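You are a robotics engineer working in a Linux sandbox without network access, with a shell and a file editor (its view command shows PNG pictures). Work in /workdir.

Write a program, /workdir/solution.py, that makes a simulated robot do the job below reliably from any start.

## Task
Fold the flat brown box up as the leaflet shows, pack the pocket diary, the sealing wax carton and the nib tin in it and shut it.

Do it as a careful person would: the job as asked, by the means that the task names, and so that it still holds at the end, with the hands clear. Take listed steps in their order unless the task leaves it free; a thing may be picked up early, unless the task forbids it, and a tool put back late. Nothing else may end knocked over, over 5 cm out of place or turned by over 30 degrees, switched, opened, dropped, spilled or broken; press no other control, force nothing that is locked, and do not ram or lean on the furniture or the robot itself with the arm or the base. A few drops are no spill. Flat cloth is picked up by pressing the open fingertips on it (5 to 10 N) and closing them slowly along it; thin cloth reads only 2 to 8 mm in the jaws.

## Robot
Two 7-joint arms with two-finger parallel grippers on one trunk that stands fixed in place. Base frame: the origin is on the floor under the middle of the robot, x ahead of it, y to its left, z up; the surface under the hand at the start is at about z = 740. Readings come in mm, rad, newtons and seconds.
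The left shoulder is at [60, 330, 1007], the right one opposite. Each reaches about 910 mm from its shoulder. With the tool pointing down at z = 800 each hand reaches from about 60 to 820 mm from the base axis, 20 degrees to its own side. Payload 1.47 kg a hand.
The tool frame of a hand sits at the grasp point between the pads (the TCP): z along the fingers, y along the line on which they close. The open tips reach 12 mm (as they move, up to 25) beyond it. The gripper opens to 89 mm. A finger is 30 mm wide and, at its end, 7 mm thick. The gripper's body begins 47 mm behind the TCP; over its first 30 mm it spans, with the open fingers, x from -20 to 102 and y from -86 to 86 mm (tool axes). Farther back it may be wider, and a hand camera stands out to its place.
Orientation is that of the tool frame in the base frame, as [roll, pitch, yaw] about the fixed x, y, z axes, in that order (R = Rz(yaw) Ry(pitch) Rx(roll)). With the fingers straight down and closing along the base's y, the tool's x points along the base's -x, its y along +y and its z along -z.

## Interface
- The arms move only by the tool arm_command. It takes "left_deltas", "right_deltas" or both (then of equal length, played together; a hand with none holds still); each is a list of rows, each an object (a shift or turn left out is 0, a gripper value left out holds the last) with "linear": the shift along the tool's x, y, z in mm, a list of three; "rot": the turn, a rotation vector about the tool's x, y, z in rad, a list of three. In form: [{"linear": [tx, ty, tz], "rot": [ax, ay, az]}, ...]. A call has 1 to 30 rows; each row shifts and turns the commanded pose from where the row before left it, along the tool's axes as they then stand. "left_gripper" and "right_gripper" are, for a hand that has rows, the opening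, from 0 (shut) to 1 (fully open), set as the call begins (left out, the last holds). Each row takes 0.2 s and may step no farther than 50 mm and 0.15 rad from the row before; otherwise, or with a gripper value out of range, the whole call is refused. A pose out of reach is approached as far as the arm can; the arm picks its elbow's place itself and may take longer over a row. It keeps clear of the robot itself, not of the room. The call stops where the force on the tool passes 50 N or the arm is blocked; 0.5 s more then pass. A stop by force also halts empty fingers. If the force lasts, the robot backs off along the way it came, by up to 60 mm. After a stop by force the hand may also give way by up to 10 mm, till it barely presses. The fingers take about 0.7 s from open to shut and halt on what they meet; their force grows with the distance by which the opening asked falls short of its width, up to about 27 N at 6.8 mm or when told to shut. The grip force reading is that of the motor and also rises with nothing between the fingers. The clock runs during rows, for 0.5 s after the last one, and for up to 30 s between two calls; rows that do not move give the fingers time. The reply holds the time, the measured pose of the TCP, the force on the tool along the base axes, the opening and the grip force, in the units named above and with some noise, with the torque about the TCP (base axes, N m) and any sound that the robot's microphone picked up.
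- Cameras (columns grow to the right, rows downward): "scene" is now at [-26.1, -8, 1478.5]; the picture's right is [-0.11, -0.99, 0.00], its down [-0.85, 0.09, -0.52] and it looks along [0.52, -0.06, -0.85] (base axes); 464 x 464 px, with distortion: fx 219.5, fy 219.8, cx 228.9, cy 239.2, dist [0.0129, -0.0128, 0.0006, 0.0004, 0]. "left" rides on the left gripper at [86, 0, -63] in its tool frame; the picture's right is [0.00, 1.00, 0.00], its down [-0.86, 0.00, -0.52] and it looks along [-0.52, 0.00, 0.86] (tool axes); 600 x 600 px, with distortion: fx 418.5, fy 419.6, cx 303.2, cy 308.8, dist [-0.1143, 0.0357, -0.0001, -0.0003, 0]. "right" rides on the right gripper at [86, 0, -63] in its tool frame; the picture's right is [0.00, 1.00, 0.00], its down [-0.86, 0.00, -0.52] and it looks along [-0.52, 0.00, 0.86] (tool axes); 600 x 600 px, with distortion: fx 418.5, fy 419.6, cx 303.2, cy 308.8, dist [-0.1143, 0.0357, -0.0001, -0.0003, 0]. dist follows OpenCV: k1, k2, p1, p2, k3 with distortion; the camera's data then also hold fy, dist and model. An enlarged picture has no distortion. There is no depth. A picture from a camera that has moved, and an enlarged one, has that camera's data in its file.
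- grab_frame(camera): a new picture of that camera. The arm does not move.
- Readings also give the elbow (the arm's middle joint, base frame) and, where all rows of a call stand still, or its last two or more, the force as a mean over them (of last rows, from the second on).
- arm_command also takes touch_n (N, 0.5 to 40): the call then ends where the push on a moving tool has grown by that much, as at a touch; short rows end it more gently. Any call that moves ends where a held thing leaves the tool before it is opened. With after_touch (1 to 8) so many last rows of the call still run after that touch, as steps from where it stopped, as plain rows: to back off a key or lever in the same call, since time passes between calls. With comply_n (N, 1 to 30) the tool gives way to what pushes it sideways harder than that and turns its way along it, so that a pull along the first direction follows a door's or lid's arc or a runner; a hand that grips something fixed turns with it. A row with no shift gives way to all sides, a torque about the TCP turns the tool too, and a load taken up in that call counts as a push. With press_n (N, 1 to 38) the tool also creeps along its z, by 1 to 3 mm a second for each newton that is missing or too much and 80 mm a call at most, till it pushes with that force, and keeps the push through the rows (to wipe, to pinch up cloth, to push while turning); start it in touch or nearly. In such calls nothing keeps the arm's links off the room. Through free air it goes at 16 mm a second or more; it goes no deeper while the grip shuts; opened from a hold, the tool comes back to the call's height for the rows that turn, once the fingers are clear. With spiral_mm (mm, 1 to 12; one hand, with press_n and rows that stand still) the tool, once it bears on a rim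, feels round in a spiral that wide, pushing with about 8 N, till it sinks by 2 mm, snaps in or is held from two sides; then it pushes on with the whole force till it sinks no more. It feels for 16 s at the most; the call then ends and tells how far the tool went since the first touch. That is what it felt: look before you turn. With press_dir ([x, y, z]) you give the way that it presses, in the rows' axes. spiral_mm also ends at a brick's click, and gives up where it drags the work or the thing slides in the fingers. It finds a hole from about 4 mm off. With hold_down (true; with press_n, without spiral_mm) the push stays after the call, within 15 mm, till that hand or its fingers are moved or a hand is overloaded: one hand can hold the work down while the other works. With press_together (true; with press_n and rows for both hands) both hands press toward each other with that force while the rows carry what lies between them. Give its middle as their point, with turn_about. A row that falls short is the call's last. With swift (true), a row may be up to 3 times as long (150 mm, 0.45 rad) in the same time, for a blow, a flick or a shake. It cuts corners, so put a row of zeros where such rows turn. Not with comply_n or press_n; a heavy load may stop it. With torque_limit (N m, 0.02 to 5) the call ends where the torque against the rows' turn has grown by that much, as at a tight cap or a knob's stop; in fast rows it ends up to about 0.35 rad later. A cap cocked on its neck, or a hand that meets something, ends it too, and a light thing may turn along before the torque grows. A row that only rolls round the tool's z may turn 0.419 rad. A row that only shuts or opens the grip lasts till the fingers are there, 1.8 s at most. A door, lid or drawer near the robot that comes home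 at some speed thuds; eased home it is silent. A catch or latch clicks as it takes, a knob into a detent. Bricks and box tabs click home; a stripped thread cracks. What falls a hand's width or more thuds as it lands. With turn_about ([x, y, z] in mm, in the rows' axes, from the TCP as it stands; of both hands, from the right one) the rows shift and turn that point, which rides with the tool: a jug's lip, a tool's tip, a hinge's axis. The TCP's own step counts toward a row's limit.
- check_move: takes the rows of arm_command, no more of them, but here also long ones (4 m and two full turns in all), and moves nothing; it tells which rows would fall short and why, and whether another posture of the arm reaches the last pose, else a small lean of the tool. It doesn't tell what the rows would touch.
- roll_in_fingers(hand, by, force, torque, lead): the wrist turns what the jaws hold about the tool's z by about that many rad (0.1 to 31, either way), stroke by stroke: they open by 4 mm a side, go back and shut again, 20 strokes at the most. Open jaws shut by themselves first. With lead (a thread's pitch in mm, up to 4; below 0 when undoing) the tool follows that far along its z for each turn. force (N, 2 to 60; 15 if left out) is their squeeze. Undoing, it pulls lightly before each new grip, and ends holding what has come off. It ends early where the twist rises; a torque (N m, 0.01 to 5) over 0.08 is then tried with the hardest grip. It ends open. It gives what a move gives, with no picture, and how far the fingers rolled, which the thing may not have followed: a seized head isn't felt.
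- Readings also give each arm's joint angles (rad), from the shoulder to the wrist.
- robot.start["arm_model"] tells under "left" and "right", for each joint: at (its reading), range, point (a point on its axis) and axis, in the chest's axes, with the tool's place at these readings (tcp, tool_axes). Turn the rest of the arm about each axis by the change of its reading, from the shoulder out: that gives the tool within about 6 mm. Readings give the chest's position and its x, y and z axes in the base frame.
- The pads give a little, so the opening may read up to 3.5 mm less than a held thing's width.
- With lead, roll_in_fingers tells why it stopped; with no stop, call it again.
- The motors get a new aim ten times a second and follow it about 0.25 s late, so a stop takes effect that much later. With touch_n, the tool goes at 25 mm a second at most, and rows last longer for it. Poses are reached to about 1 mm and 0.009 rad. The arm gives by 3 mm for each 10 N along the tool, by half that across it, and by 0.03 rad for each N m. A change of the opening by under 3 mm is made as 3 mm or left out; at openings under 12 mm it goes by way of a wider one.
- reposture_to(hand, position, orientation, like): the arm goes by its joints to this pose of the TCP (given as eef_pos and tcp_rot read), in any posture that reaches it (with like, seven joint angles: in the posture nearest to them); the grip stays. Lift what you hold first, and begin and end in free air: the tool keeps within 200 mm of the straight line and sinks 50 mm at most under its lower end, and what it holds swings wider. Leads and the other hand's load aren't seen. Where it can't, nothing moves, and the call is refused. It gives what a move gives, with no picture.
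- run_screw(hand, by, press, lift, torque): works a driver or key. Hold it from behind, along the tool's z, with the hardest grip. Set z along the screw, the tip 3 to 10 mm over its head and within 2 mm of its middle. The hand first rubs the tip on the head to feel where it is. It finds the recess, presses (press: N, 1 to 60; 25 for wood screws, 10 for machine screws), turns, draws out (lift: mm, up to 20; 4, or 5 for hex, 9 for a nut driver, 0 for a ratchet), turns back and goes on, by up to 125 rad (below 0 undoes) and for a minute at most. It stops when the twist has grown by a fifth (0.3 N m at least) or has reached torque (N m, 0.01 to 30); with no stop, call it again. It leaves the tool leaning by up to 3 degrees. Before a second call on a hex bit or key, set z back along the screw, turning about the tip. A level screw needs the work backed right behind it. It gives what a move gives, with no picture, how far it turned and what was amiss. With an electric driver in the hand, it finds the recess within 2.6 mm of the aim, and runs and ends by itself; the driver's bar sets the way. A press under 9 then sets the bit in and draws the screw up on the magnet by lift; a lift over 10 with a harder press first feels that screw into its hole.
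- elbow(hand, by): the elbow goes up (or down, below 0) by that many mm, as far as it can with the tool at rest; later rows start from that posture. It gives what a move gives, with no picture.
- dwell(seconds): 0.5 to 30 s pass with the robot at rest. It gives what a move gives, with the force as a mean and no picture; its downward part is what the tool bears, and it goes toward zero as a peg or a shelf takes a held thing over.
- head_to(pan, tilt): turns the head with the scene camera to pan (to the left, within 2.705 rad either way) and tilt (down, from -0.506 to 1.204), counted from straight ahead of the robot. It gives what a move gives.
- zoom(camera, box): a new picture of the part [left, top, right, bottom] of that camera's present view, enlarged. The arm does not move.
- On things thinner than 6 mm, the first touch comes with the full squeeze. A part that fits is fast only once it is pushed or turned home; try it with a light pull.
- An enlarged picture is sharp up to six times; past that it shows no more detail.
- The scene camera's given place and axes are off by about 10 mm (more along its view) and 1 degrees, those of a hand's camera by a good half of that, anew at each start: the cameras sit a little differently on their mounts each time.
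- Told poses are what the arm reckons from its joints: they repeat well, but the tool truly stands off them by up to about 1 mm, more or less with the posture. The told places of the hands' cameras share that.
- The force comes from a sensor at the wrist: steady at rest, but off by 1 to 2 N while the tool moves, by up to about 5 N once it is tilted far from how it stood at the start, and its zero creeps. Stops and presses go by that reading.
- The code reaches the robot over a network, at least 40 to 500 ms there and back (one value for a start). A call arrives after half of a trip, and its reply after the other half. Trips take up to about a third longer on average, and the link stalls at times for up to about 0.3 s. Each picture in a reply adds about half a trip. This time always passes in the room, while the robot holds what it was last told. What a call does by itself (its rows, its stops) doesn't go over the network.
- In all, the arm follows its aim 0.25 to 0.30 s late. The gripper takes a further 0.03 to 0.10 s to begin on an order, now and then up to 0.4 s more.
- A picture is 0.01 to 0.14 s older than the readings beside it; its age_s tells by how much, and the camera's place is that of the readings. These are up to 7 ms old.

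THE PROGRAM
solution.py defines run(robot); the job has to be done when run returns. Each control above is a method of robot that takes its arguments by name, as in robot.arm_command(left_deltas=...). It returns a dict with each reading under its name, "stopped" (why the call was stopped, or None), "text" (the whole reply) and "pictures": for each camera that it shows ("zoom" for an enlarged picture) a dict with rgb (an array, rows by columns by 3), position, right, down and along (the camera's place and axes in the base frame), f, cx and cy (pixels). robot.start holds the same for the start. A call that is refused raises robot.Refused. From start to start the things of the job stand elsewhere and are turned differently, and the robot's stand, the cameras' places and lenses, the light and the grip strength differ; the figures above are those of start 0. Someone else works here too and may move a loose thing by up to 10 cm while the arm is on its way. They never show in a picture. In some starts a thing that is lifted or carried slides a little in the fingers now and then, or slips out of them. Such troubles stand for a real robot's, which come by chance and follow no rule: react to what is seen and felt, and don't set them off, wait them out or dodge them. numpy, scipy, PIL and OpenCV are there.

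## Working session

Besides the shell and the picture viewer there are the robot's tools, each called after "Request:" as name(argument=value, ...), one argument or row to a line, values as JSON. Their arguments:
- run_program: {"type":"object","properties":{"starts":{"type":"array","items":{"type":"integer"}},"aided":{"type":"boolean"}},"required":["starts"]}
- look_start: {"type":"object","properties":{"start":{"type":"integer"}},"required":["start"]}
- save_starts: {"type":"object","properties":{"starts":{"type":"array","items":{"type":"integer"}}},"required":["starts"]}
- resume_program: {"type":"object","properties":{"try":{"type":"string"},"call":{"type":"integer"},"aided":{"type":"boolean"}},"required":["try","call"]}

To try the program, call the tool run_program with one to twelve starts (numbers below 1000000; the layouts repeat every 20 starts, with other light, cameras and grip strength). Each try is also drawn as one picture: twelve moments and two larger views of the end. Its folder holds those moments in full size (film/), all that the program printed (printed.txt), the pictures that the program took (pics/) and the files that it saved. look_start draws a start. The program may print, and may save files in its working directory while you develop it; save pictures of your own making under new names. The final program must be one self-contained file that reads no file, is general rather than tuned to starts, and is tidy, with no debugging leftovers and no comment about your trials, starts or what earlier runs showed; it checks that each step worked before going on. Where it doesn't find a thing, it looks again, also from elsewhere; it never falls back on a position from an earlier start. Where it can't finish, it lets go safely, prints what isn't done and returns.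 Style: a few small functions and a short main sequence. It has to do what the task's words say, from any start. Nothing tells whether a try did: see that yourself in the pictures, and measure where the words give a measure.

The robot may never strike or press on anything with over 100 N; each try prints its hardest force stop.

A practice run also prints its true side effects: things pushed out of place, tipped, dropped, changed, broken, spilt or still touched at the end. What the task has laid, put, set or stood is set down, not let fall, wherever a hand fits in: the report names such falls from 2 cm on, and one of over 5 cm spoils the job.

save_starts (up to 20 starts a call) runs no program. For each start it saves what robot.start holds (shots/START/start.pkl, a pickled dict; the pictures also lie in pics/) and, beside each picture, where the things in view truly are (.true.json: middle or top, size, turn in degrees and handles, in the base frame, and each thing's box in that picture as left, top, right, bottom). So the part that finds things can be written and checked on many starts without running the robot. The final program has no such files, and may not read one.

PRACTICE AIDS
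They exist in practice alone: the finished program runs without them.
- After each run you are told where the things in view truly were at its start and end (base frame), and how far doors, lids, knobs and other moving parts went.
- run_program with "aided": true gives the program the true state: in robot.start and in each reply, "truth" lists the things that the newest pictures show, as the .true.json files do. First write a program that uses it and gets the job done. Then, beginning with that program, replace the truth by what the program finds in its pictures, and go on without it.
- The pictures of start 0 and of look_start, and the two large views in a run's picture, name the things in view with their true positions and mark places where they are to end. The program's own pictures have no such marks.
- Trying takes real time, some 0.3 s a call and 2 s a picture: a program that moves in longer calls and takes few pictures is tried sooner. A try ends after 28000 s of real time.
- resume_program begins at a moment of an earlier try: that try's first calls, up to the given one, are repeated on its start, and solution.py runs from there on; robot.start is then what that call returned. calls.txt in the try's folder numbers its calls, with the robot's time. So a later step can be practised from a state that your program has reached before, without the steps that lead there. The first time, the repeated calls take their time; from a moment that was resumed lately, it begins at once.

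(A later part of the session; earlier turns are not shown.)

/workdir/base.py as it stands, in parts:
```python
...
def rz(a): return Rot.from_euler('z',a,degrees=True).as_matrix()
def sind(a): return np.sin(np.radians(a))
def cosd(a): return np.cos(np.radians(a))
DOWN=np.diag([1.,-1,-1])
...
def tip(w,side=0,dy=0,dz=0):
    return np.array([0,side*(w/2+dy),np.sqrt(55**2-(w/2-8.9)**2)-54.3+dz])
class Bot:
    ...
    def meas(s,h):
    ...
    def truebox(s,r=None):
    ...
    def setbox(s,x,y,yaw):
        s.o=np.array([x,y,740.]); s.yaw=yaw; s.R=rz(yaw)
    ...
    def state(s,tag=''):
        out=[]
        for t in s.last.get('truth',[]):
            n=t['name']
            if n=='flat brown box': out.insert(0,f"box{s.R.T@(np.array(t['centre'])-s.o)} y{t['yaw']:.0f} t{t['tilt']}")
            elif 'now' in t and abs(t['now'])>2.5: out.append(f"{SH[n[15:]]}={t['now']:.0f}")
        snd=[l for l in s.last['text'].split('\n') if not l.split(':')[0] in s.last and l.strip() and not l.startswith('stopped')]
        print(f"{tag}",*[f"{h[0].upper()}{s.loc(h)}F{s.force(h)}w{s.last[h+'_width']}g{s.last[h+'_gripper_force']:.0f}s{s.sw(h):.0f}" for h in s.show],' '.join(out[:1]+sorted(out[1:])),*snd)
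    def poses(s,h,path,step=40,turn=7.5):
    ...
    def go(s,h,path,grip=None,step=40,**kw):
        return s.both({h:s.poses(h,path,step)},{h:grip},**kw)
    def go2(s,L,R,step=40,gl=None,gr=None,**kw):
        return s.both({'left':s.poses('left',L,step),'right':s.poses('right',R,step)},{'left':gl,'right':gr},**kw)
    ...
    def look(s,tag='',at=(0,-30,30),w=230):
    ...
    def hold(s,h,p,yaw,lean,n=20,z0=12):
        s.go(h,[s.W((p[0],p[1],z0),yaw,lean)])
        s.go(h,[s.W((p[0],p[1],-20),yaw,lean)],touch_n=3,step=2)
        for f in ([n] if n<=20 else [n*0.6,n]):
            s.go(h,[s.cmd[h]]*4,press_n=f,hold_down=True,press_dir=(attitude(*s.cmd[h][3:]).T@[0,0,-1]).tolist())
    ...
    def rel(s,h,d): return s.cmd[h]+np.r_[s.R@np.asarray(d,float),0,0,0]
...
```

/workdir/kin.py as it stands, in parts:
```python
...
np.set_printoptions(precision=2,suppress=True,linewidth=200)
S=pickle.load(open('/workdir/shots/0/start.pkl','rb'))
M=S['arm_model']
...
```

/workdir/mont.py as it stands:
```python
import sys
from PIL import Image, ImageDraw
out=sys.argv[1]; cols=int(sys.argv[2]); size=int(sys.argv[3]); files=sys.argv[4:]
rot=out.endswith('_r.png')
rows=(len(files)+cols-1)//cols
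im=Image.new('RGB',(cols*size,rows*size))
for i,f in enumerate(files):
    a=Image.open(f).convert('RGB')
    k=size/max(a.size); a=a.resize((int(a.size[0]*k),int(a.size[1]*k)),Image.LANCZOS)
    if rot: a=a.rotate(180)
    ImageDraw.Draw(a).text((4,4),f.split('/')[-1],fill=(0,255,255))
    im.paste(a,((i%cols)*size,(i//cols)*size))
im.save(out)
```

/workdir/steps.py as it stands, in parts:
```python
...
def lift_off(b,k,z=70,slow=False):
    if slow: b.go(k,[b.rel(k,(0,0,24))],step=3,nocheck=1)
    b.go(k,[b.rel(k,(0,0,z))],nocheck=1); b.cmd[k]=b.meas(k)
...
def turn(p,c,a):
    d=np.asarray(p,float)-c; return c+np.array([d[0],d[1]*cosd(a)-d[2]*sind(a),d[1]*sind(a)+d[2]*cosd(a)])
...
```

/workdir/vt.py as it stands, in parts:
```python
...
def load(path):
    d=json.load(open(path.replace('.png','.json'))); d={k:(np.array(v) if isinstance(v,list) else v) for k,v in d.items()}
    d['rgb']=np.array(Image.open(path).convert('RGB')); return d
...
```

```bash
cd /workdir && cut -c1-200 runs/026_start0/printed.txt | sed -n 3,11p | sed 's/R\[.*box\[[^]]*\]//'; python3 mont.py pics/m.png 3 464 $(ls runs/026_start0/pics/*zoom.png | tail -3); tail -12 runs/026_start0/calls.txt
```

```text
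up L[  0.  109.6  72.3]F[ 0.2  1.5 -0.5]w0.0g22s19  y176 t0 Ebf=80 Ebn=82 Eff=89 Efn=88 F=85 I=6 Sf=90 Sn=74 T=7
92,70 L[ 0.6 93.6 70. ]F[-1.   4.3  0.7]w0.0g22s20  y176 t0 Ebf=80 Ebn=82 Eff=91 Efn=93 F=91 I=11 Sf=90 Sn=74 T=14
83,64 L[ 0.5 84.2 65.2]F[-0.8  4.7  2. ]w0.0g22s20  y176 t0 Ebf=80 Ebn=82 Eff=98 Efn=96 F=91 I=13 Sf=90 Sn=75 T=28
74,61 L[ 1.1 76.8 61.5]F[-0.7  6.3  2.5]w0.0g22s21  y176 t0 Ebf=80 Ebn=82 Eff=109 Efn=101 F=92 I=12 Sf=90 Sn=76 T=41
66,54 L[ 1.5 67.5 56.1]F[-0.7  4.5  3.6]w0.0g22s22  y176 t0 Ebf=80 Ebn=82 Eff=109 Efn=108 F=92 I=11 Sf=90 Sn=80 T=60
60,45 L[ 1.7 60.6 48.7]F[-0.3  3.7  4.7]w0.0g22s22  y176 t0 Ebf=80 Ebn=82 Eff=109 Efn=112 F=92 I=12 Sf=90 Sn=86 T=76
59,42 L[ 0.7 58.6 45.4]F[-0.3  2.1  3.6]w0.0g22s22  y176 t0 Ebf=80 Ebn=82 Eff=102 Efn=111 F=91 I=11 Sf=90 Sn=89 T=82
w14 L[ 0.7 64.7 46.6]F[-0.3  0.4  2.6]w14.0g0s21  y176 t0 Ebf=80 Ebn=82 Eff=90 Efn=109 F=91 I=10 Sf=90 Sn=89 T=83
w24 L[ 0.8 68.7 47.7]F[ 0.5 -0.3  3.4]w24.0g0s21  y176 t0 Ebf=80 Ebn=82 Eff=90 Efn=108 F=90 I=9 Sf=90 Sn=89 T=84
146 269.1 s arm_command
147 270.4 s arm_command
148 272.4 s arm_command
149 273.4 s arm_command
150 275.2 s arm_command
151 276.5 s arm_command
152 277.7 s arm_command
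153 279.2 s arm_command
154 279.5 s zoom
155 281.8 s arm_command
156 282.1 s check_move
157 282.4 s zoom
```

View /workdir/pics/m.png

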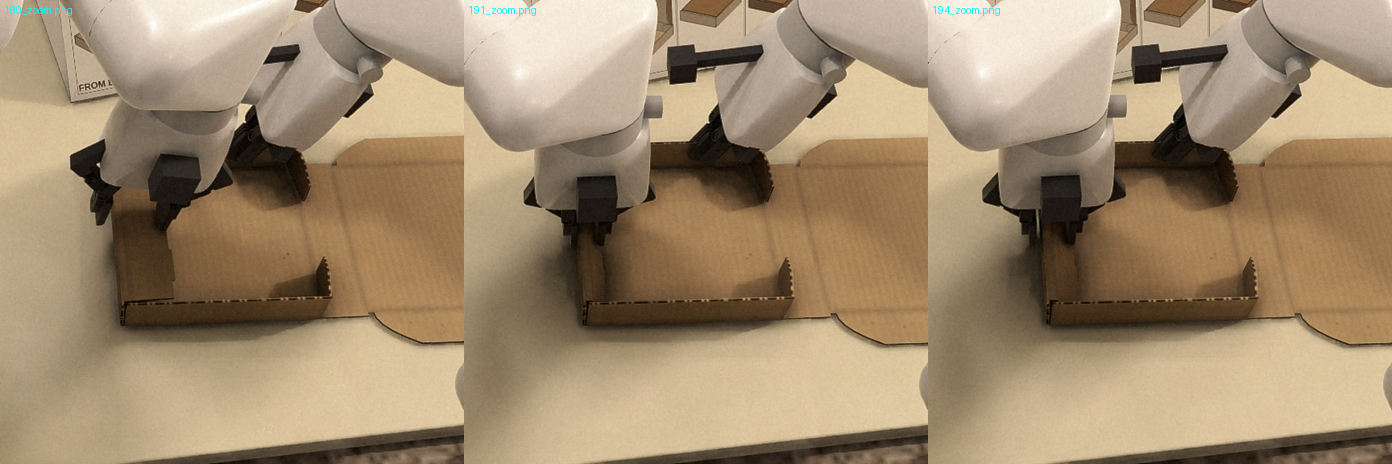

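```bash
cd /workdir && cat > body.py <<'E'
def run(robot):
    b=Bot(robot); b.setbox(415,-196,-5); b.truebox(); b.show=['left']; b.look('s')
    W=b.W; h,k='left','right'; X=0
    sd=-int(np.sign((rz(360)@DOWN)[1,1]))
    P=lambda y,z,w=0,l=0:W((X,y,z),360,(0,l),tip(w,sd))
    for y,z,w in ((66,14,36),(67,8,33),(70,6,30)):
        b.go(h,[P(y,z,w)]*2,step=5,grip=w/88.8,nocheck=1); b.state(f'{y},{z}')
    b.go(h,[P(72,6,26)]*3,grip=0,nocheck=1); b.state('pinch')
    for y,z in ((76,6),(80,6),(84,7),(88,8),(92,9)):
        w=b.last['left_width']
        b.go(h,[P(y,z,w)]*2,nocheck=1); b.state(f'{y},{z}')
        if b.last['left_width']<11: break
    b.look('pinch')
    b.go(h,[P(80,9,30)]*3,grip=30/88.8,nocheck=1); b.look('open')
E
./mk
```

```text
(no output)
```

Request:
resume_program(
  try="026_start0",
  call=157,
  aided=true,
)

```text
start 0: the program ran to its end; ended at 293 s after 10 calls; force stops 0; side effects: flat box is still touched; flat box left side is still touched; picture: runs/027_start0/film.png
truly, at the start (base frame, mm): flat brown box middle [409.0, -195.0, 741.0], turned 173.0 degrees; pocket diary middle [463.0, 251.0, 752.0], turned -21.0 degrees; flat brown box inside top [409.0, -197.0, 743.0], turned 173.0 degrees; sealing wax carton middle [436.0, 181.0, 752.0], turned -21.0 degrees; nib tin middle [411.0, 117.0, 752.0], turned -21.0 degrees; order tray middle [437.0, 184.0, 745.0], turned -21.0 degrees; green cloth middle [673.0, 250.0, 761.0], its own corners [[708.0, 166.0, 763.0], [581.0, 206.0, 743.0], [641.0, 226.0, 783.0], [766.0, 237.0, 741.0]], 30% lying open; flat brown box left side middle [522.0, -210.0, 741.0], turned to 0.0 degrees (shut 90.0, open 0.0); flat brown box front wall middle [424.0, -78.0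, 741.0], turned to -0.0 degrees (shut 90.0, open 0.0); flat brown box right side middle [297.0, -181.0, 741.0], turned to 0.0 degrees (shut 90.0, open 0.0); flat brown box back wall middle [394.0, -313.0, 741.0], turned to -0.0 degrees (shut 90.0, open 0.0); flat brown box wall top middle [428.0, -53.0, 741.0], turned to 0.0 degrees (shut 90.0, open 0.0); flat brown box left front ear middle [537.0, -90.0, 741.0], turned to -0.0 degrees (shut 90.0, open 0.0); flat brown box inner wall middle [431.0, -29.0, 741.0], turned to 0.0 degrees (shut 90.0, open 0.0); flat brown box left back ear middle [506.0, -326.0, 741.0], turned to 0.0 degrees (shut 90.0, open 0.0); flat brown box right front ear middle [313.0, -62.0, 741.0], turned to -0.0 degrees (shut 90.0, open 0.0)
truly, at the end (base frame, mm): flat brown box middle [417.0, -202.0, 741.0], turned 175.0 degrees; pocket diary middle [463.0, 251.0, 752.0], turned -21.0 degrees; flat brown box inside top [417.0, -203.0, 743.0], turned 175.0 degrees; sealing wax carton middle [436.0, 181.0, 752.0], turned -21.0 degrees; nib tin middle [411.0, 117.0, 752.0], turned -21.0 degrees; flat brown box front wall middle [426.0, -105.0, 763.0], turned to 89.5 degrees (shut 90.0, open 0.0); flat brown box inner wall middle [425.0, -112.0, 765.0], turned to 102.0 degrees (shut 90.0, open 0.0); flat brown box wall top middle [425.0, -109.0, 785.0], turned to 76.8 degrees (shut 90.0, open 0.0); flat brown box left side middle [508.0, -210.0, 763.0], turned to 90.0 degrees (shut 90.0, open 0.0); flat brown box left back ear middle [476.0, -305.0, 763.0], turned to 79.8 degrees (shut 90.0, open 0.0); flat brown box right front ear middle [361.0, -103.0, 764.0], turned to 89.6 degrees (shut 90.0, open 0.0); flat brown box left front ear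 middle [490.0, -114.0, 763.0], turned to 89.6 degrees (shut 90.0, open 0.0); flat brown box back wall middle [407.0, -320.0, 742.0], turned to 1.1 degrees (shut 90.0, open 0.0); flat brown box right side middle [326.0, -194.0, 763.0], turned to 88.4 degrees (shut 90.0, open 0.0); flat brown box right back ear middle [341.0, -292.0, 764.0], turned to 81.9 degrees (shut 90.0, open 0.0); flat brown box left lid wing middle [500.0, -444.0, 742.0], turned to 1.4 degrees (shut 90.0, open 0.0)
truly, parts that move: flat brown box left side turns from 90 (shut) to 0 (open) degrees: 0 at the start, 0 to 90.2 on the way, 90 at the end; flat brown box front wall turns from 90 (shut) to 0 (open) degrees: -0 at the start, -0 to 91.5 on the way, 89.5 at the end; flat brown box right side turns from 90 (shut) to 0 (open) degrees: 0 at the start, 0 to 91.9 on the way, 88.4 at the end; flat brown box back wall turns from 90 (shut) to 0 (open) degrees: -0 at the start, -0 to 1.1 on the way, 1.1 at the end; flat brown box wall top turns from 90 (shut) to 0 (open) degrees: 0 at the start, 0 to 97.8 on the way, 76.8 at the end; flat brown box left front ear turns from 90 (shut) to 0 (open) degrees: -0 at the start, -0 to 109.2 on the way, 89.6 at the end; flat brown box inner wall turns from 90 (shut) to 0 (open) degrees: 0 at the start, 0 to 109 on the way, 102 at the end; flat brown box left back ear turns from 90 (shut) to 0 (open) degrees: 0 at the start, 0 to 79.8 on the way, 79.8 at the end
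s L[ 0.5 88.5 18.8]F[-0.5 -2.1  1.5]w30.8g1s22 box[0. 0. 1.] y175 t0 Ebf=80 Ebn=82 Eff=90 Efn=89 F=88 I=54 Sf=90 Sn=89 T=93
66,14 L[-0.8 89.5  7.4]F[-0.5 -0.9  1.4]w36.4g1s22 box[0. 0. 1.] y175 t0 Ebf=80 Ebn=82 Eff=90 Efn=90 F=88 I=59 Sf=90 Sn=90 T=95
67,8 L[-1.  88.3  3.5]F[-1.5 -0.8  5.4]w33.6g1s22 box[-0.1  1.   1. ] y175 t0 Ebf=80 Ebn=82 Eff=90 Efn=90 F=88 I=60 Sf=90 Sn=90 T=95
70,6 L[-0.8 87.4  3.7]F[-1.3 -2.9  6.1]w30.4g2s22 box[-0.1  1.   1. ] y175 t0 Ebf=80 Ebn=82 Eff=90 Efn=90 F=88 I=60 Sf=90 Sn=90 T=95
pinch L[ 0.8 92.5  3.9]F[-2.5  4.2 10.6]w9.2g27s22 box[ 1.1 -0.9  2. ] y175 t0 Ebf=80 Ebn=82 Eff=90 Efn=90 F=90 I=109 Sf=90 Sn=88 T=71
76,6 L[ 0.9 90.5  3.9]F[-3.4  9.3 12.1]w9.2g27s22 box[ 2.3 -2.8  2. ] y175 t0 Ebf=80 Ebn=82 Eff=90 Efn=90 F=91 I=109 Sf=90 Sn=88 T=72
pinch L[ 0.9 90.5  3.9]F[-3.4  9.3 12.1]w9.2g27s22 box[ 2.3 -2.8  1. ] y175 t0 Ebf=80 Ebn=82 Eff=90 Efn=90 F=91 I=109 Sf=90 Sn=88 T=72
open L[ -1.  101.    3.4]F[-1.3  0.1  3.6]w30.4g0s22 box[0. 0. 1.] y175 t0 Ebf=80 Ebn=82 Eff=90 Efn=90 F=90 I=102 Sf=90 Sn=88 T=77
```

```bash
cd /workdir && cat >> steps.py <<'E'
def seat(b):
    W=b.W; h='left'
    b.go(h,[W((0,93,70),360)]); b.go(h,[W((0,91,56),360)]*2,grip=0)
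    b.go(h,[W((0,91,30),360)],touch_n=4,step=2); b.state('touch')
    for f in (12,25):
        b.go(h,[b.cmd[h]]*4,press_n=f); b.state(f'press{f}'); print([l for l in b.last['text'].split('\n') if not l.startswith(('left','right','chest','head'))])
    lift_off(b,h,30); b.look('seated')
def back_crease(b,top=76):
    W=b.W; h,k='left','right'
    b.go(k,[b.cmd[k]]*2,grip=45/88.8); b.go(k,[W((95,-50,90),90,(0,-25))])
    b.go2([W((0,93,70),360,(0,-15))],[W((0,-112,90),90,(0,-35))],gl=36/88.8,gr=0)
    b.hold(k,(0,-112),90,(0,-35),20,z0=22); b.look('hold')
    b.go(h,[W((0,93,70),360,(0,0)),W((0,93,14),360,(0,0))]); b.go(h,[b.cmd[h]]*2,grip=0); b.state('grip')
    c=np.array([0,-96.5,1.5]); arc=lambda a:W(turn((0,93,14),c,a),360,(0,-a))
    print(arc(40))
def run(robot):pass
E
cat > body.py <<'E'
def run(robot):
    b=Bot(robot); b.setbox(415,-196,-5); b.truebox(); b.show=['left']; b.look('s')
    print(b.last.keys())
    seat(b)
E
./mk
```

```text
(no output)
```

Request:
resume_program(
  try="027_start0",
  call=167,
  aided=true,
)

```text
start 0: the program ran to its end; ended at 304 s after 9 calls; force stops 0; side effects: flat box left side is still touched; picture: runs/028_start0/film.png
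truly, at the start (base frame, mm): flat brown box middle [409.0, -195.0, 741.0], turned 173.0 degrees; pocket diary middle [463.0, 251.0, 752.0], turned -21.0 degrees; flat brown box inside top [409.0, -197.0, 743.0], turned 173.0 degrees; sealing wax carton middle [436.0, 181.0, 752.0], turned -21.0 degrees; nib tin middle [411.0, 117.0, 752.0], turned -21.0 degrees; order tray middle [437.0, 184.0, 745.0], turned -21.0 degrees; green cloth middle [673.0, 250.0, 761.0], its own corners [[708.0, 166.0, 763.0], [581.0, 206.0, 743.0], [641.0, 226.0, 783.0], [766.0, 237.0, 741.0]], 30% lying open; flat brown box left side middle [522.0, -210.0, 741.0], turned to 0.0 degrees (shut 90.0, open 0.0); flat brown box front wall middle [424.0, -78.0, 741.0], turned to -0.0 degrees (shut 90.0, open 0.0); flat brown box right side middle [297.0, -181.0, 741.0], turned to 0.0 degrees (shut 90.0, open 0.0); flat brown box back wall middle [394.0, -313.0, 741.0], turned to -0.0 degrees (shut 90.0, open 0.0); flat brown box wall top middle [428.0, -53.0, 741.0], turned to 0.0 degrees (shut 90.0, open 0.0); flat brown box left front ear middle [537.0, -90.0, 741.0], turned to -0.0 degrees (shut 90.0, open 0.0); flat brown box inner wall middle [431.0, -29.0, 741.0], turned to 0.0 degrees (shut 90.0, open 0.0); flat brown box left back ear middle [506.0, -326.0, 741.0], turned to 0.0 degrees (shut 90.0, open 0.0); flat brown box right front ear middle [313.0, -62.0, 741.0], turned to -0.0 degrees (shut 90.0, open 0.0)
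truly, at the end (base frame, mm): flat brown box middle [417.0, -202.0, 742.0], turned 175.0 degrees; pocket diary middle [463.0, 251.0, 752.0], turned -21.0 degrees; flat brown box inside top [417.0, -204.0, 743.0], turned 175.0 degrees; sealing wax carton middle [436.0, 181.0, 752.0], turned -21.0 degrees; nib tin middle [411.0, 117.0, 752.0], turned -21.0 degrees; flat brown box wall top middle [425.0, -109.0, 785.0], turned to 89.9 degrees (shut 90.0, open 0.0); flat brown box left side middle [508.0, -210.0, 763.0], turned to 89.9 degrees (shut 90.0, open 0.0); flat brown box inner wall middle [425.0, -113.0, 763.0], turned to 89.2 degrees (shut 90.0, open 0.0); flat brown box left back ear middle [476.0, -305.0, 763.0], turned to 79.8 degrees (shut 90.0, open 0.0); flat brown box front wall middle [425.0, -106.0, 763.0], turned to 89.3 degrees (shut 90.0, open 0.0); flat brown box right front ear middle [361.0, -104.0, 763.0], turned to 89.5 degrees (shut 90.0, open 0.0); flat brown box left front ear middle [489.0, -115.0, 763.0], turned to 89.5 degrees (shut 90.0, open 0.0); flat brown box back wall middle [407.0, -320.0, 742.0], turned to 1.1 degrees (shut 90.0, open 0.0); flat brown box right side middle [326.0, -194.0, 763.0], turned to 89.2 degrees (shut 90.0, open 0.0); flat brown box right back ear middle [342.0, -293.0, 763.0], turned to 81.9 degrees (shut 90.0, open 0.0); flat brown box left lid wing middle [501.0, -444.0, 742.0], turned to 1.4 degrees (shut 90.0, open 0.0)
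truly, parts that move: flat brown box left side turns from 90 (shut) to 0 (open) degrees: 0 at the start, 0 to 90.2 on the way, 89.9 at the end; flat brown box front wall turns from 90 (shut) to 0 (open) degrees: -0 at the start, -0 to 90.7 on the way, 89.3 at the end; flat brown box right side turns from 90 (shut) to 0 (open) degrees: 0 at the start, 0 to 89.7 on the way, 89.2 at the end; flat brown box back wall turns from 90 (shut) to 0 (open) degrees: -0 at the start, -0 to 1.1 on the way, 1.1 at the end; flat brown box wall top turns from 90 (shut) to 0 (open) degrees: 0 at the start, 0 to 95 on the way, 89.9 at the end; flat brown box left front ear turns from 90 (shut) to 0 (open) degrees: -0 at the start, -0 to 90.2 on the way, 89.5 at the end; flat brown box inner wall turns from 90 (shut) to 0 (open) degrees: 0 at the start, 0 to 109 on the way, 89.2 at the end; flat brown box left back ear turns from 90 (shut) to 0 (open) degrees: 0 at the start, 0 to 79.8 on the way, 79.8 at the end
s L[ -0.8 101.    3.4]F[-1.1  0.1  3.6]w30.4g0s22 box[0. 0. 1.] y175 t0 Ebf=80 Ebn=82 Eff=90 Efn=90 F=90 I=102 Sf=90 Sn=88 T=77
dict_keys(['stopped', 'text', 't', 'left_eef_pos', 'left_tcp_rot', 'left_wrist_force', 'left_moment', 'left_width', 'left_gripper_force', 'left_joint angles', 'left_elbow', 'right_eef_pos', 'right_tcp_rot', 'right_wrist_force', 'right_moment', 'right_width', 'right_gripper_force', 'right_joint angles', 'right_elbow', 'chest position', 'chest axes', 'head pan, tilt', '3.88 times; it has an f, cx and cy of its own', 'truth', 'pictures', 'arm_model'])
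touch L[-0.  90.7 46.9]F[-0.2  0.5  0.1]w0.0g21s20 box[0. 0. 2.] y175 t0 Ebf=80 Ebn=82 Eff=90 Efn=90 F=89 I=98 Sf=90 Sn=89 T=81
press12 L[ 0.1 89.2 46.4]F[-2.9  4.3 12.8]w0.0g21s20 box[0. 0. 1.] y175 t0 Ebf=80 Ebn=82 Eff=90 Efn=91 F=91 I=98 Sf=90 Sn=89 T=81
['t: 300.7']
press25 L[ 0.2 88.7 45.4]F[-6.6  7.8 24.5]w0.0g21s21 box[0. 0. 1.] y175 t0 Ebf=80 Ebn=82 Eff=90 Efn=91 F=91 I=90 Sf=90 Sn=89 T=90
['t: 302.4']
seated L[-0.8 90.8 60.3]F[-0.3  0.4 -0.9]w0.0g20s20 box[0. 0. 2.] y175 t0 Ebf=80 Ebn=82 Eff=90 Efn=90 F=89 I=89 Sf=90 Sn=89 T=90
```

```bash
cd /workdir && python3 - <<'E'
import re
s=open('steps.py').read()
s=s[:s.index('def back_crease')]
s=s.replace("; print([l for l in b.last['text'].split('\\n') if not l.startswith(('left','right','chest','head'))])","")
s+='''def back_crease(b,top=60):
    W=b.W; h,k='left','right'
    b.go(k,[b.cmd[k]]*2,grip=45/88.8); b.go(k,[W((95,-50,90),90,(0,-25))])
    b.go2([W((0,93,110),360),W((-91.5,30,110),270,(0,20)),W((-91.5,10,75),270,(0,40))],[W((12,-110,90),90,(0,-35))],gl=36/88.8,gr=0)
    b.hold(k,(12,-110),90,(0,-35),20,z0=26); b.look('hold')
    g=(-91.5,-15,24)
    b.go(h,[W(g,270,(0,40))]); b.go(h,[b.cmd[h]]*2,grip=0); b.state('grip')
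    c=np.array([0,-96.5,1.5]); arc=lambda a:W(turn(g,c,a),270,(0,40-a))
    b.go(h,[arc(a) for a in np.arange(0,top+1,4)]); b.last=b.r.dwell(seconds=4); b.look('top')
    b.go(h,[arc(a) for a in np.arange(top,23,-4)]); b.state('down')
    b.go(k,[b.rel(k,(0,-10,24))],step=3,nocheck=1); b.go(k,[b.rel(k,(0,-40,120))],nocheck=1); b.cmd[k]=b.meas(k)
    b.go(h,[arc(a) for a in (20,16,12,8,4,0)]); b.look('end')
def lid(b,beta,x,s,n=0,yaw=0,tw=0):
    return b.W((x,-96.5-s*cosd(beta)+n*sind(beta),1.5+s*sind(beta)+n*cosd(beta)),yaw,(0,beta+tw-90))
def back_up(b,beta=22):
    k='right'
    b.go(k,[b.W((0,-330,260),45,(0,-45)),lid(b,beta,0,285)],grip=70/88.8); b.look('before',at=(0,-150,50),w=300)
    b.go(k,[lid(b,beta,0,233)]); b.go(k,[b.cmd[k]]*2,grip=0); b.state('grip')
    b.go(k,[lid(b,a,0,233) for a in np.arange(beta,91,4)]+[lid(b,91,0,233)]); b.last=b.r.dwell(seconds=8); b.look('up',at=(0,-100,100),w=300)
    b.go(k,[lid(b,a,0,233) for a in np.arange(88,43,-4)]); b.state('back')
    b.go(k,[b.cmd[k]]*2,grip=70/88.8); b.go(k,[lid(b,44,0,285)]); b.look('end',at=(0,-150,50),w=300)
'''
open('steps.py','w').write(s)
s=open('base.py').read()
s=s.replace("snd=[l for l in s.last['text'].split('\\n') if not l.split(':')[0] in s.last and l.strip() and not l.startswith('stopped')]","snd=[l for l in s.last['text'].split('\\n') if l.strip() and not l.startswith(('stopped','left','right','chest','head','t:'))]")
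open('base.py','w').write(s)
import pickle
S=pickle.load(open('shots/0/start.pkl','rb')); print(S['arm_model']['right']['range'])
E
cat > body.py <<'E'
def run(robot):
    b=Bot(robot); b.setbox(415,-196,-5); b.truebox(); b.look('s')
    back_crease(b); b.truebox(); back_up(b)
E
./mk; tail -1 runs/028_start0/calls.txt
```

```text
[[-3.05433, 3.05433], [-2.02458, 2.05949], [-3.05433, 3.05433], [-0.05236, 3.15905], [-3.05433, 3.05433], [-1.65806, 3.10669], [-3.05433, 3.05433]]
176 303.8 s zoom
```

Request:
resume_program(
  try="028_start0",
  call=176,
  aided=true,
)

```text
start 0: the program ran to its end; ended at 370 s after 30 calls; force stops 0; side effects: flat box right side is still touched; picture: runs/029_start0/film.png
truly, at the start (base frame, mm): flat brown box middle [409.0, -195.0, 741.0], turned 173.0 degrees; pocket diary middle [463.0, 251.0, 752.0], turned -21.0 degrees; flat brown box inside top [409.0, -197.0, 743.0], turned 173.0 degrees; sealing wax carton middle [436.0, 181.0, 752.0], turned -21.0 degrees; nib tin middle [411.0, 117.0, 752.0], turned -21.0 degrees; order tray middle [437.0, 184.0, 745.0], turned -21.0 degrees; green cloth middle [673.0, 250.0, 761.0], its own corners [[708.0, 166.0, 763.0], [581.0, 206.0, 743.0], [641.0, 226.0, 783.0], [766.0, 237.0, 741.0]], 30% lying open; flat brown box left side middle [522.0, -210.0, 741.0], turned to 0.0 degrees (shut 90.0, open 0.0); flat brown box front wall middle [424.0, -78.0, 741.0], turned to -0.0 degrees (shut 90.0, open 0.0); flat brown box right side middle [297.0, -181.0, 741.0], turned to 0.0 degrees (shut 90.0, open 0.0); flat brown box back wall middle [394.0, -313.0, 741.0], turned to -0.0 degrees (shut 90.0, open 0.0); flat brown box wall top middle [428.0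, -53.0, 741.0], turned to 0.0 degrees (shut 90.0, open 0.0); flat brown box left front ear middle [537.0, -90.0, 741.0], turned to -0.0 degrees (shut 90.0, open 0.0); flat brown box inner wall middle [431.0, -29.0, 741.0], turned to 0.0 degrees (shut 90.0, open 0.0); flat brown box left back ear middle [506.0, -326.0, 741.0], turned to 0.0 degrees (shut 90.0, open 0.0); flat brown box right front ear middle [313.0, -62.0, 741.0], turned to -0.0 degrees (shut 90.0, open 0.0)
truly, at the end (base frame, mm): flat brown box middle [418.0, -203.0, 741.0], turned 175.0 degrees; pocket diary middle [463.0, 251.0, 752.0], turned -21.0 degrees; flat brown box inside top [418.0, -205.0, 743.0], turned 175.0 degrees; sealing wax carton middle [436.0, 181.0, 752.0], turned -21.0 degrees; nib tin middle [411.0, 117.0, 752.0], turned -21.0 degrees; flat brown box right side middle [327.0, -196.0, 763.0], turned to 89.4 degrees (shut 90.0, open 0.0); flat brown box lid flap middle [394.0, -495.0, 886.0], turned to 0.2 degrees (shut 90.0, open 0.0); flat brown box right back ear middle [343.0, -293.0, 763.0], turned to 84.5 degrees (shut 90.0, open 0.0); flat brown box inner wall middle [426.0, -114.0, 764.0], turned to 94.0 degrees (shut 90.0, open 0.0); flat brown box wall top middle [426.0, -110.0, 785.0], turned to 85.0 degrees (shut 90.0, open 0.0); flat brown box front wall middle [426.0, -107.0, 763.0], turned to 89.3 degrees (shut 90.0, open 0.0); flat brown box back wall middle [409.0, -317.0, 754.0], turned to 36.7 degrees (shut 90.0, open 0.0); flat brown box lid middle [401.0, -407.0, 822.0], turned to -0.4 degrees (shut 90.0, open 0.0); flat brown box left front ear middle [491.0, -116.0, 764.0], turned to 89.9 degrees (shut 90.0, open 0.0); flat brown box left side middle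 [510.0, -211.0, 763.0], turned to 88.7 degrees (shut 90.0, open 0.0); flat brown box left back ear middle [478.0, -305.0, 763.0], turned to 83.5 degrees (shut 90.0, open 0.0)
truly, parts that move: flat brown box left side turns from 90 (shut) to 0 (open) degrees: 0 at the start, 0 to 90 on the way, 88.7 at the end; flat brown box front wall turns from 90 (shut) to 0 (open) degrees: -0 at the start, -0 to 90.7 on the way, 89.3 at the end; flat brown box right side turns from 90 (shut) to 0 (open) degrees: 0 at the start, 0 to 90 on the way, 89.4 at the end; flat brown box back wall turns from 90 (shut) to 0 (open) degrees: -0 at the start, -0 to 84 on the way, 36.7 at the end; flat brown box wall top turns from 90 (shut) to 0 (open) degrees: 0 at the start, 0 to 89.9 on the way, 85 at the end; flat brown box left front ear turns from 90 (shut) to 0 (open) degrees: -0 at the start, -0 to 90.2 on the way, 89.9 at the end; flat brown box inner wall turns from 90 (shut) to 0 (open) degrees: 0 at the start, 0 to 102.1 on the way, 94 at the end; flat brown box left back ear turns from 90 (shut) to 0 (open) degrees: 0 at the start, 0 to 86.1 on the way, 83.5 at the end
s L[ 0.1 91.  60.3]F[-0.4  0.2 -0.6]w0.0g20s20 R[ 91.5 -34.3  22.6]F[-0.3  0.2 -0.7]w2.8g24s47 box[0. 0. 2.] y175 t0 Ebf=80 Ebn=82 Eff=90 Efn=90 F=89 I=89 Sf=90 Sn=89 T=90 3.88 times; it has an f, cx and cy of its own
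hold L[-91.2   9.6  75.3]F[-0.2  0.2 -0.4]w36.0g0s36 R[  11.9 -110.2   10.9]F[-5.9 -1.5 20. ]w0.0g21s56 box[0. 0. 2.] y175 t0 Ebf=80 Ebn=82 Efn=90 F=89 I=89 Sf=90 Sn=89 T=90
grip L[-91.2 -14.8  24. ]F[ 1.3 -0.1 -0.7]w3.2g24s34 R[  12.  -110.1   11. ]F[-5.6 -1.4 19.9]w0.0g21s56 box[0. 0. 2.] y175 t0 Ebf=80 Ebn=82 Efn=90 F=89 I=89 Sf=90 Sn=90 T=90
top L[-89.  -66.9  81.6]F[5.1 3.6 0.1]w3.2g24s4 R[  13.8 -110.4   11.4]F[-2.7 -0.6 21.1]w0.0g20s56 box[  2.4 -40.9  80. ] y175 t55 B=55 Ebf=86 Ebn=87 F=89 I=94 Sf=89 Sn=90 T=85
down L[-89.8 -28.2  50.6]F[ 4.4 -0.5 -1.3]w3.2g24s22 R[  13.9 -110.9   11.3]F[-2.8 -1.6 20.4]w0.0g21s56 box[ 1.6 -6.9 35. ] y176 t20 B=20 Ebf=80 Ebn=82 F=89 I=94 Sf=89 Sn=90 T=85
end L[-91.5 -16.5  23.2]F[-0.5  0.1  8.8]w3.2g24s36 R[  11.3 -159.9  147.9]F[-0.6 -0.1 -0.6]w0.0g21s59 box[ 0.2 -2.   2. ] y175 t0 B=19 Ebf=80 Ebn=82 F=89 I=94 Sn=90 T=85
before L[-91.8 -14.5  23.2]F[-0.9  0.2  8.2]w3.2g24s36 R[  -0.2 -359.5  108.3]F[-1.   0.2 -0.9]w70.0g0s50 box[0. 0. 2.] y175 t0 B=19 Ebf=80 Ebn=82 Eff=90 F=89 I=94 Sf=89 Sn=90 T=85
grip L[-91.8 -14.5  23.2]F[-0.7  0.2  7.9]w2.8g24s36 R[  -0.6 -312.4   88.7]F[-1.  -0.1 -0.7]w2.8g24s51 box[0. 0. 1.] y175 t0 B=22 Ebn=82 Eff=90 F=89 I=94 Sn=90 T=85
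up L[-89.5 -13.4  22.8]F[1.1 0.7 7.5]w2.8g24s36 R[  0.5 -91.8 234.8]F[-0.8 -1.  -4.4]w3.2g24s16 box[1.8 2.2 2. ] y175 t0 B=84 Ebn=89 Eff=90 F=89 I=94 L=8 Sn=89 T=85
back L[-90.1 -14.   22.6]F[0.3 1.2 7.1]w3.2g24s36 R[  -0.8 -263.4  163.4]F[-2.3  1.5 -1.9]w3.2g24s46 box[0.9 1.1 1. ] y175 t0 B=43 Ebn=85 Eff=90 F=89 I=94 Sn=89 T=85
end L[-90.  -14.3  22.5]F[0.5 0.3 6.4]w3.2g24s36 R[  -0.3 -301.4  199.5]F[-0.7  0.1 -1. ]w69.6g0s47 box[0.9 1.1 1. ] y175 t0 B=37 Ebf=84 Ebn=84 Eff=90 F=89 I=94 Sf=89 Sn=89 T=85
```

```bash
cd /workdir && cat >> steps.py <<'E'
def wing_twist(b,s,beta=37,top=78):
    k='right'; P=lambda a,u:lid(b,beta,s*(86.5+20*cosd(a)),u,20*sind(a),s*a)
    b.go(k,[P(0,285)],grip=60/88.8); b.go(k,[P(0,191)]); b.go(k,[b.cmd[k]]*2,grip=0); b.state('grip')
    b.go(k,[P(a,191) for a in np.arange(0,top+1,6)]); b.last=b.r.dwell(seconds=3); b.look('top',at=(0,-150,80),w=300)
    b.go(k,[P(a,191) for a in np.arange(top,37,-6)]); b.go(k,[b.cmd[k]]*2,grip=25/88.8); b.go(k,[P(42,285)]); b.look('end',at=(0,-150,80),w=300)
def flap_twist(b,beta=37,top=110):
    k='right'; P=lambda a,u=7,be=beta:lid(b,be,0,226+u*cosd(a),u*sind(a),0,a)
    b.go(k,[P(0,60)],grip=60/88.8); b.go(k,[P(0)]); b.go(k,[b.cmd[k]]*2,grip=0); b.state('grip')
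    b.go(k,[P(a) for a in np.arange(0,top+1,5)]); b.last=b.r.dwell(seconds=3); b.look('top',at=(0,-150,80),w=300)
    b.go(k,[P(a) for a in np.arange(top,59,-5)]); b.go(k,[b.cmd[k]]*2,grip=30/88.8); b.go(k,[P(60,70)]); b.look('end',at=(0,-150,80),w=300)
E
sed -i "s/not l.startswith(('stopped','left','right','chest','head','t:'))/not l.startswith(('stopped','left','right','chest','head','t:')) and 'of its own' not in l/" base.py
cat > body.py <<'E'
def run(robot):
    b=Bot(robot); b.setbox(415,-196,-5); b.truebox(); b.show=['right']; b.look('s')
    wing_twist(b,1); wing_twist(b,-1); flap_twist(b)
E
./mk; tail -1 runs/029_start0/calls.txt
```

```text
206 369.9 s zoom
```

Request:
resume_program(
  try="029_start0",
  call=206,
  aided=true,
)

```text
start 0: the program ran to its end; ended at 433 s after 32 calls; force stops 0; side effects: flat box right side is still touched; picture: runs/030_start0/film.png
truly, at the start (base frame, mm): flat brown box middle [409.0, -195.0, 741.0], turned 173.0 degrees; pocket diary middle [463.0, 251.0, 752.0], turned -21.0 degrees; flat brown box inside top [409.0, -197.0, 743.0], turned 173.0 degrees; sealing wax carton middle [436.0, 181.0, 752.0], turned -21.0 degrees; nib tin middle [411.0, 117.0, 752.0], turned -21.0 degrees; order tray middle [437.0, 184.0, 745.0], turned -21.0 degrees; green cloth middle [673.0, 250.0, 761.0], its own corners [[708.0, 166.0, 763.0], [581.0, 206.0, 743.0], [641.0, 226.0, 783.0], [766.0, 237.0, 741.0]], 30% lying open; flat brown box left side middle [522.0, -210.0, 741.0], turned to 0.0 degrees (shut 90.0, open 0.0); flat brown box front wall middle [424.0, -78.0, 741.0], turned to -0.0 degrees (shut 90.0, open 0.0); flat brown box right side middle [297.0, -181.0, 741.0], turned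 to 0.0 degrees (shut 90.0, open 0.0); flat brown box back wall middle [394.0, -313.0, 741.0], turned to -0.0 degrees (shut 90.0, open 0.0); flat brown box wall top middle [428.0, -53.0, 741.0], turned to 0.0 degrees (shut 90.0, open 0.0); flat brown box left front ear middle [537.0, -90.0, 741.0], turned to -0.0 degrees (shut 90.0, open 0.0); flat brown box inner wall middle [431.0, -29.0, 741.0], turned to 0.0 degrees (shut 90.0, open 0.0); flat brown box left back ear middle [506.0, -326.0, 741.0], turned to 0.0 degrees (shut 90.0, open 0.0); flat brown box right front ear middle [313.0, -62.0, 741.0], turned to -0.0 degrees (shut 90.0, open 0.0)
truly, at the end (base frame, mm): flat brown box middle [418.0, -203.0, 741.0], turned 175.0 degrees; pocket diary middle [463.0, 251.0, 752.0], turned -21.0 degrees; flat brown box inside top [418.0, -205.0, 743.0], turned 175.0 degrees; sealing wax carton middle [436.0, 181.0, 752.0], turned -21.0 degrees; nib tin middle [411.0, 117.0, 752.0], turned -21.0 degrees; flat brown box right side middle [326.0, -195.0, 763.0], turned to 89.5 degrees (shut 90.0, open 0.0); flat brown box lid flap middle [395.0, -478.0, 894.0], turned to 60.0 degrees (shut 90.0, open 0.0); flat brown box right back ear middle [343.0, -293.0, 763.0], turned to 84.7 degrees (shut 90.0, open 0.0); flat brown box inner wall middle [425.0, -114.0, 764.0], turned to 94.0 degrees (shut 90.0, open 0.0); flat brown box wall top middle [425.0, -110.0, 785.0], turned to 85.0 degrees (shut 90.0, open 0.0); flat brown box front wall middle [426.0, -107.0, 763.0], turned to 89.3 degrees (shut 90.0, open 0.0); flat brown box back wall middle [408.0, -317.0, 755.0], turned to 37.0 degrees (shut 90.0, open 0.0); flat brown box lid middle [401.0, -407.0, 822.0], turned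 to -0.2 degrees (shut 90.0, open 0.0); flat brown box left front ear middle [490.0, -115.0, 764.0], turned to 89.7 degrees (shut 90.0, open 0.0); flat brown box right lid wing middle [302.0, -394.0, 833.0], turned to 42.2 degrees (shut 90.0, open 0.0); flat brown box left lid wing middle [500.0, -411.0, 833.0], turned to 41.8 degrees (shut 90.0, open 0.0)
truly, parts that move: flat brown box left side turns from 90 (shut) to 0 (open) degrees: 0 at the start, 0 to 89.9 on the way, 88.7 at the end; flat brown box front wall turns from 90 (shut) to 0 (open) degrees: -0 at the start, -0 to 89.3 on the way, 89.3 at the end; flat brown box right side turns from 90 (shut) to 0 (open) degrees: 0 at the start, 0 to 90 on the way, 89.5 at the end; flat brown box back wall turns from 90 (shut) to 0 (open) degrees: -0 at the start, -0 to 84 on the way, 37 at the end; flat brown box wall top turns from 90 (shut) to 0 (open) degrees: 0 at the start, 0 to 89.9 on the way, 85 at the end; flat brown box left front ear turns from 90 (shut) to 0 (open) degrees: -0 at the start, -0 to 89.9 on the way, 89.7 at the end; flat brown box inner wall turns from 90 (shut) to 0 (open) degrees: 0 at the start, 0 to 94 on the way, 94 at the end; flat brown box left back ear turns from 90 (shut) to 0 (open) degrees: 0 at the start, 0 to 86.1 on the way, 83.6 at the end
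s R[  -1.4 -302.9  199.9]F[-0.7  0.  -0.9]w69.6g0s47 box[0. 0. 1.] y175 t0 B=37 Ebf=84 Ebn=84 Eff=90 F=89 I=94 Sf=89 Sn=89 T=85
grip R[ 106.3 -248.9  116.4]F[-0.9  0.  -0.7]w2.8g24s53 box[0. 0. 1.] y175 t0 B=37 Ebn=84 Eff=90 F=89 I=94 Sf=89 Sn=89 T=85
top R[  90.7 -237.8  132. ]F[ 0.1 -0.6 -0.4]w3.2g24s75 box[0. 0. 2.] y175 t0 B=36 Ebn=85 Eff=90 F=89 I=94 Sf=89 Sn=90 T=85 Wf=77
end R[ 101.5 -314.8  183.7]F[-1.   0.2 -0.8]w24.8g0s64 box[0. 0. 1.] y175 t0 B=37 Ebf=84 Ebn=85 Eff=90 F=89 I=94 Sf=89 Sn=90 T=85 Wf=42
grip R[-107.2 -248.5  117.1]F[-1.   0.5 -0.9]w2.8g24s47 box[0. 0. 1.] y175 t0 B=37 Ebn=85 Eff=90 F=89 I=94 Sf=89 Sn=90 T=85
top R[ -90.8 -236.4  132.3]F[-1.1 -0.1 -1. ]w3.2g24s19 box[0. 0. 1.] y175 t0 B=37 Ebn=85 Eff=90 F=89 I=94 Sf=89 Sn=90 T=85 Wn=78
end R[-101.5 -315.4  184.5]F[-0.9 -0.3 -0.7]w24.8g0s34 box[0. 0. 1.] y175 t0 B=37 Ebf=84 Ebn=85 Eff=90 F=89 I=94 Sf=89 Sn=90 T=85 Wn=42
grip R[  -0.2 -281.7  142.2]F[-0.8 -0.3 -1. ]w3.2g24s52 box[0. 0. 1.] y175 t0 B=37 Ebn=85 Eff=90 F=89 I=94 Sn=90 T=85 Wf=42 Wn=42
top R[  -0.3 -270.8  142. ]F[ 0.1 -0.3 -0.4]w2.8g24s2 box[0. 0. 2.] y175 t0 B=36 Ebn=85 Eff=90 F=89 Fl=109 I=94 Sn=90 T=85 Wf=42 Wn=42
end R[  -0.3 -267.3  207.5]F[-0.  -0.8 -0.3]w30.0g0s30 box[0. 0. 1.] y175 t0 B=37 Ebn=85 Eff=90 F=89 Fl=60 I=94 Sn=90 T=85 Wf=42 Wn=42
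```

```bash
cd /workdir && cat >> steps.py <<'E'
def lid_down(b,beta=37,u=85):
    W=b.W; h='left'
    b.go(h,[b.cmd[h]]*2,grip=36/88.8,nocheck=1); b.go(h,[W((-91.5,10,90),270,(0,40))],nocheck=1); b.cmd[h]=b.meas(h)
    b.go('right',[W((150,-300,220),0,(0,-15))],grip=0)
    P=lambda a,n=0:W((0,-96.5-u*cosd(a)+n*sind(a),1.5+u*sind(a)+n*cosd(a)),360,(0,35))
    b.go(h,[W((-40,-60,140),330,(0,35)),P(beta,45)],grip=0); b.state('above')
    b.go(h,[P(beta,8)]+[P(a,8) for a in np.arange(beta,4,-4)],step=10); b.state('down')
    b.hold(h,(0,-96.5-u),360,(0,35),20,z0=14); b.look('hold',at=(0,-150,50),w=300)
def flatten(b,s,Y=-250,end=168):
    W=b.W; k='right'; P=lambda x,z:W((s*(x+16),Y,z),0,(0,-15))
    b.go(k,[P(125,90),P(125,8)])
    b.go(k,[P(86.5+36*cosd(a)+1.5,36*sind(a)-14) for a in (45,60,75,90)],step=6); b.state('90')
    for aa in ((105,120),(135,150),(160,end)):
        b.go(k,[P(86.5+27*cosd(a)+1.5*sind(a)-2*sind(a),1.5+27*sind(a)-1.5*cosd(a)+2*cosd(a)) for a in aa],step=5); b.state(f'{aa[-1]}')
    b.last=b.r.dwell(seconds=2)
    b.go(k,[P(62,18),P(85,32),P(100,40),P(100,90)],step=10,nocheck=1); b.look('end',at=(0,-150,50),w=300)
E
cat > body.py <<'E'
def run(robot):
    b=Bot(robot); b.setbox(415,-196,-5); b.truebox(); b.look('s')
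    lid_down(b); flatten(b,1); flatten(b,-1)
    h='left'; W=b.W; u=85
    b.go('right',[W((0,-400,220),0,(0,-15))])
    P=lambda a,n=0:W((0,-96.5-u*cosd(a)+n*sind(a),1.5+u*sind(a)+n*cosd(a)),360,(0,35))
    b.go(h,[P(a,8) for a in np.arange(4,50,4)]+[W((0,-60,140),360,(0,35))],step=6,nocheck=1); b.look('end',at=(0,-150,50),w=300)
E
./mk; tail -1 runs/030_start0/calls.txt
```

```text
238 432.5 s zoom
```

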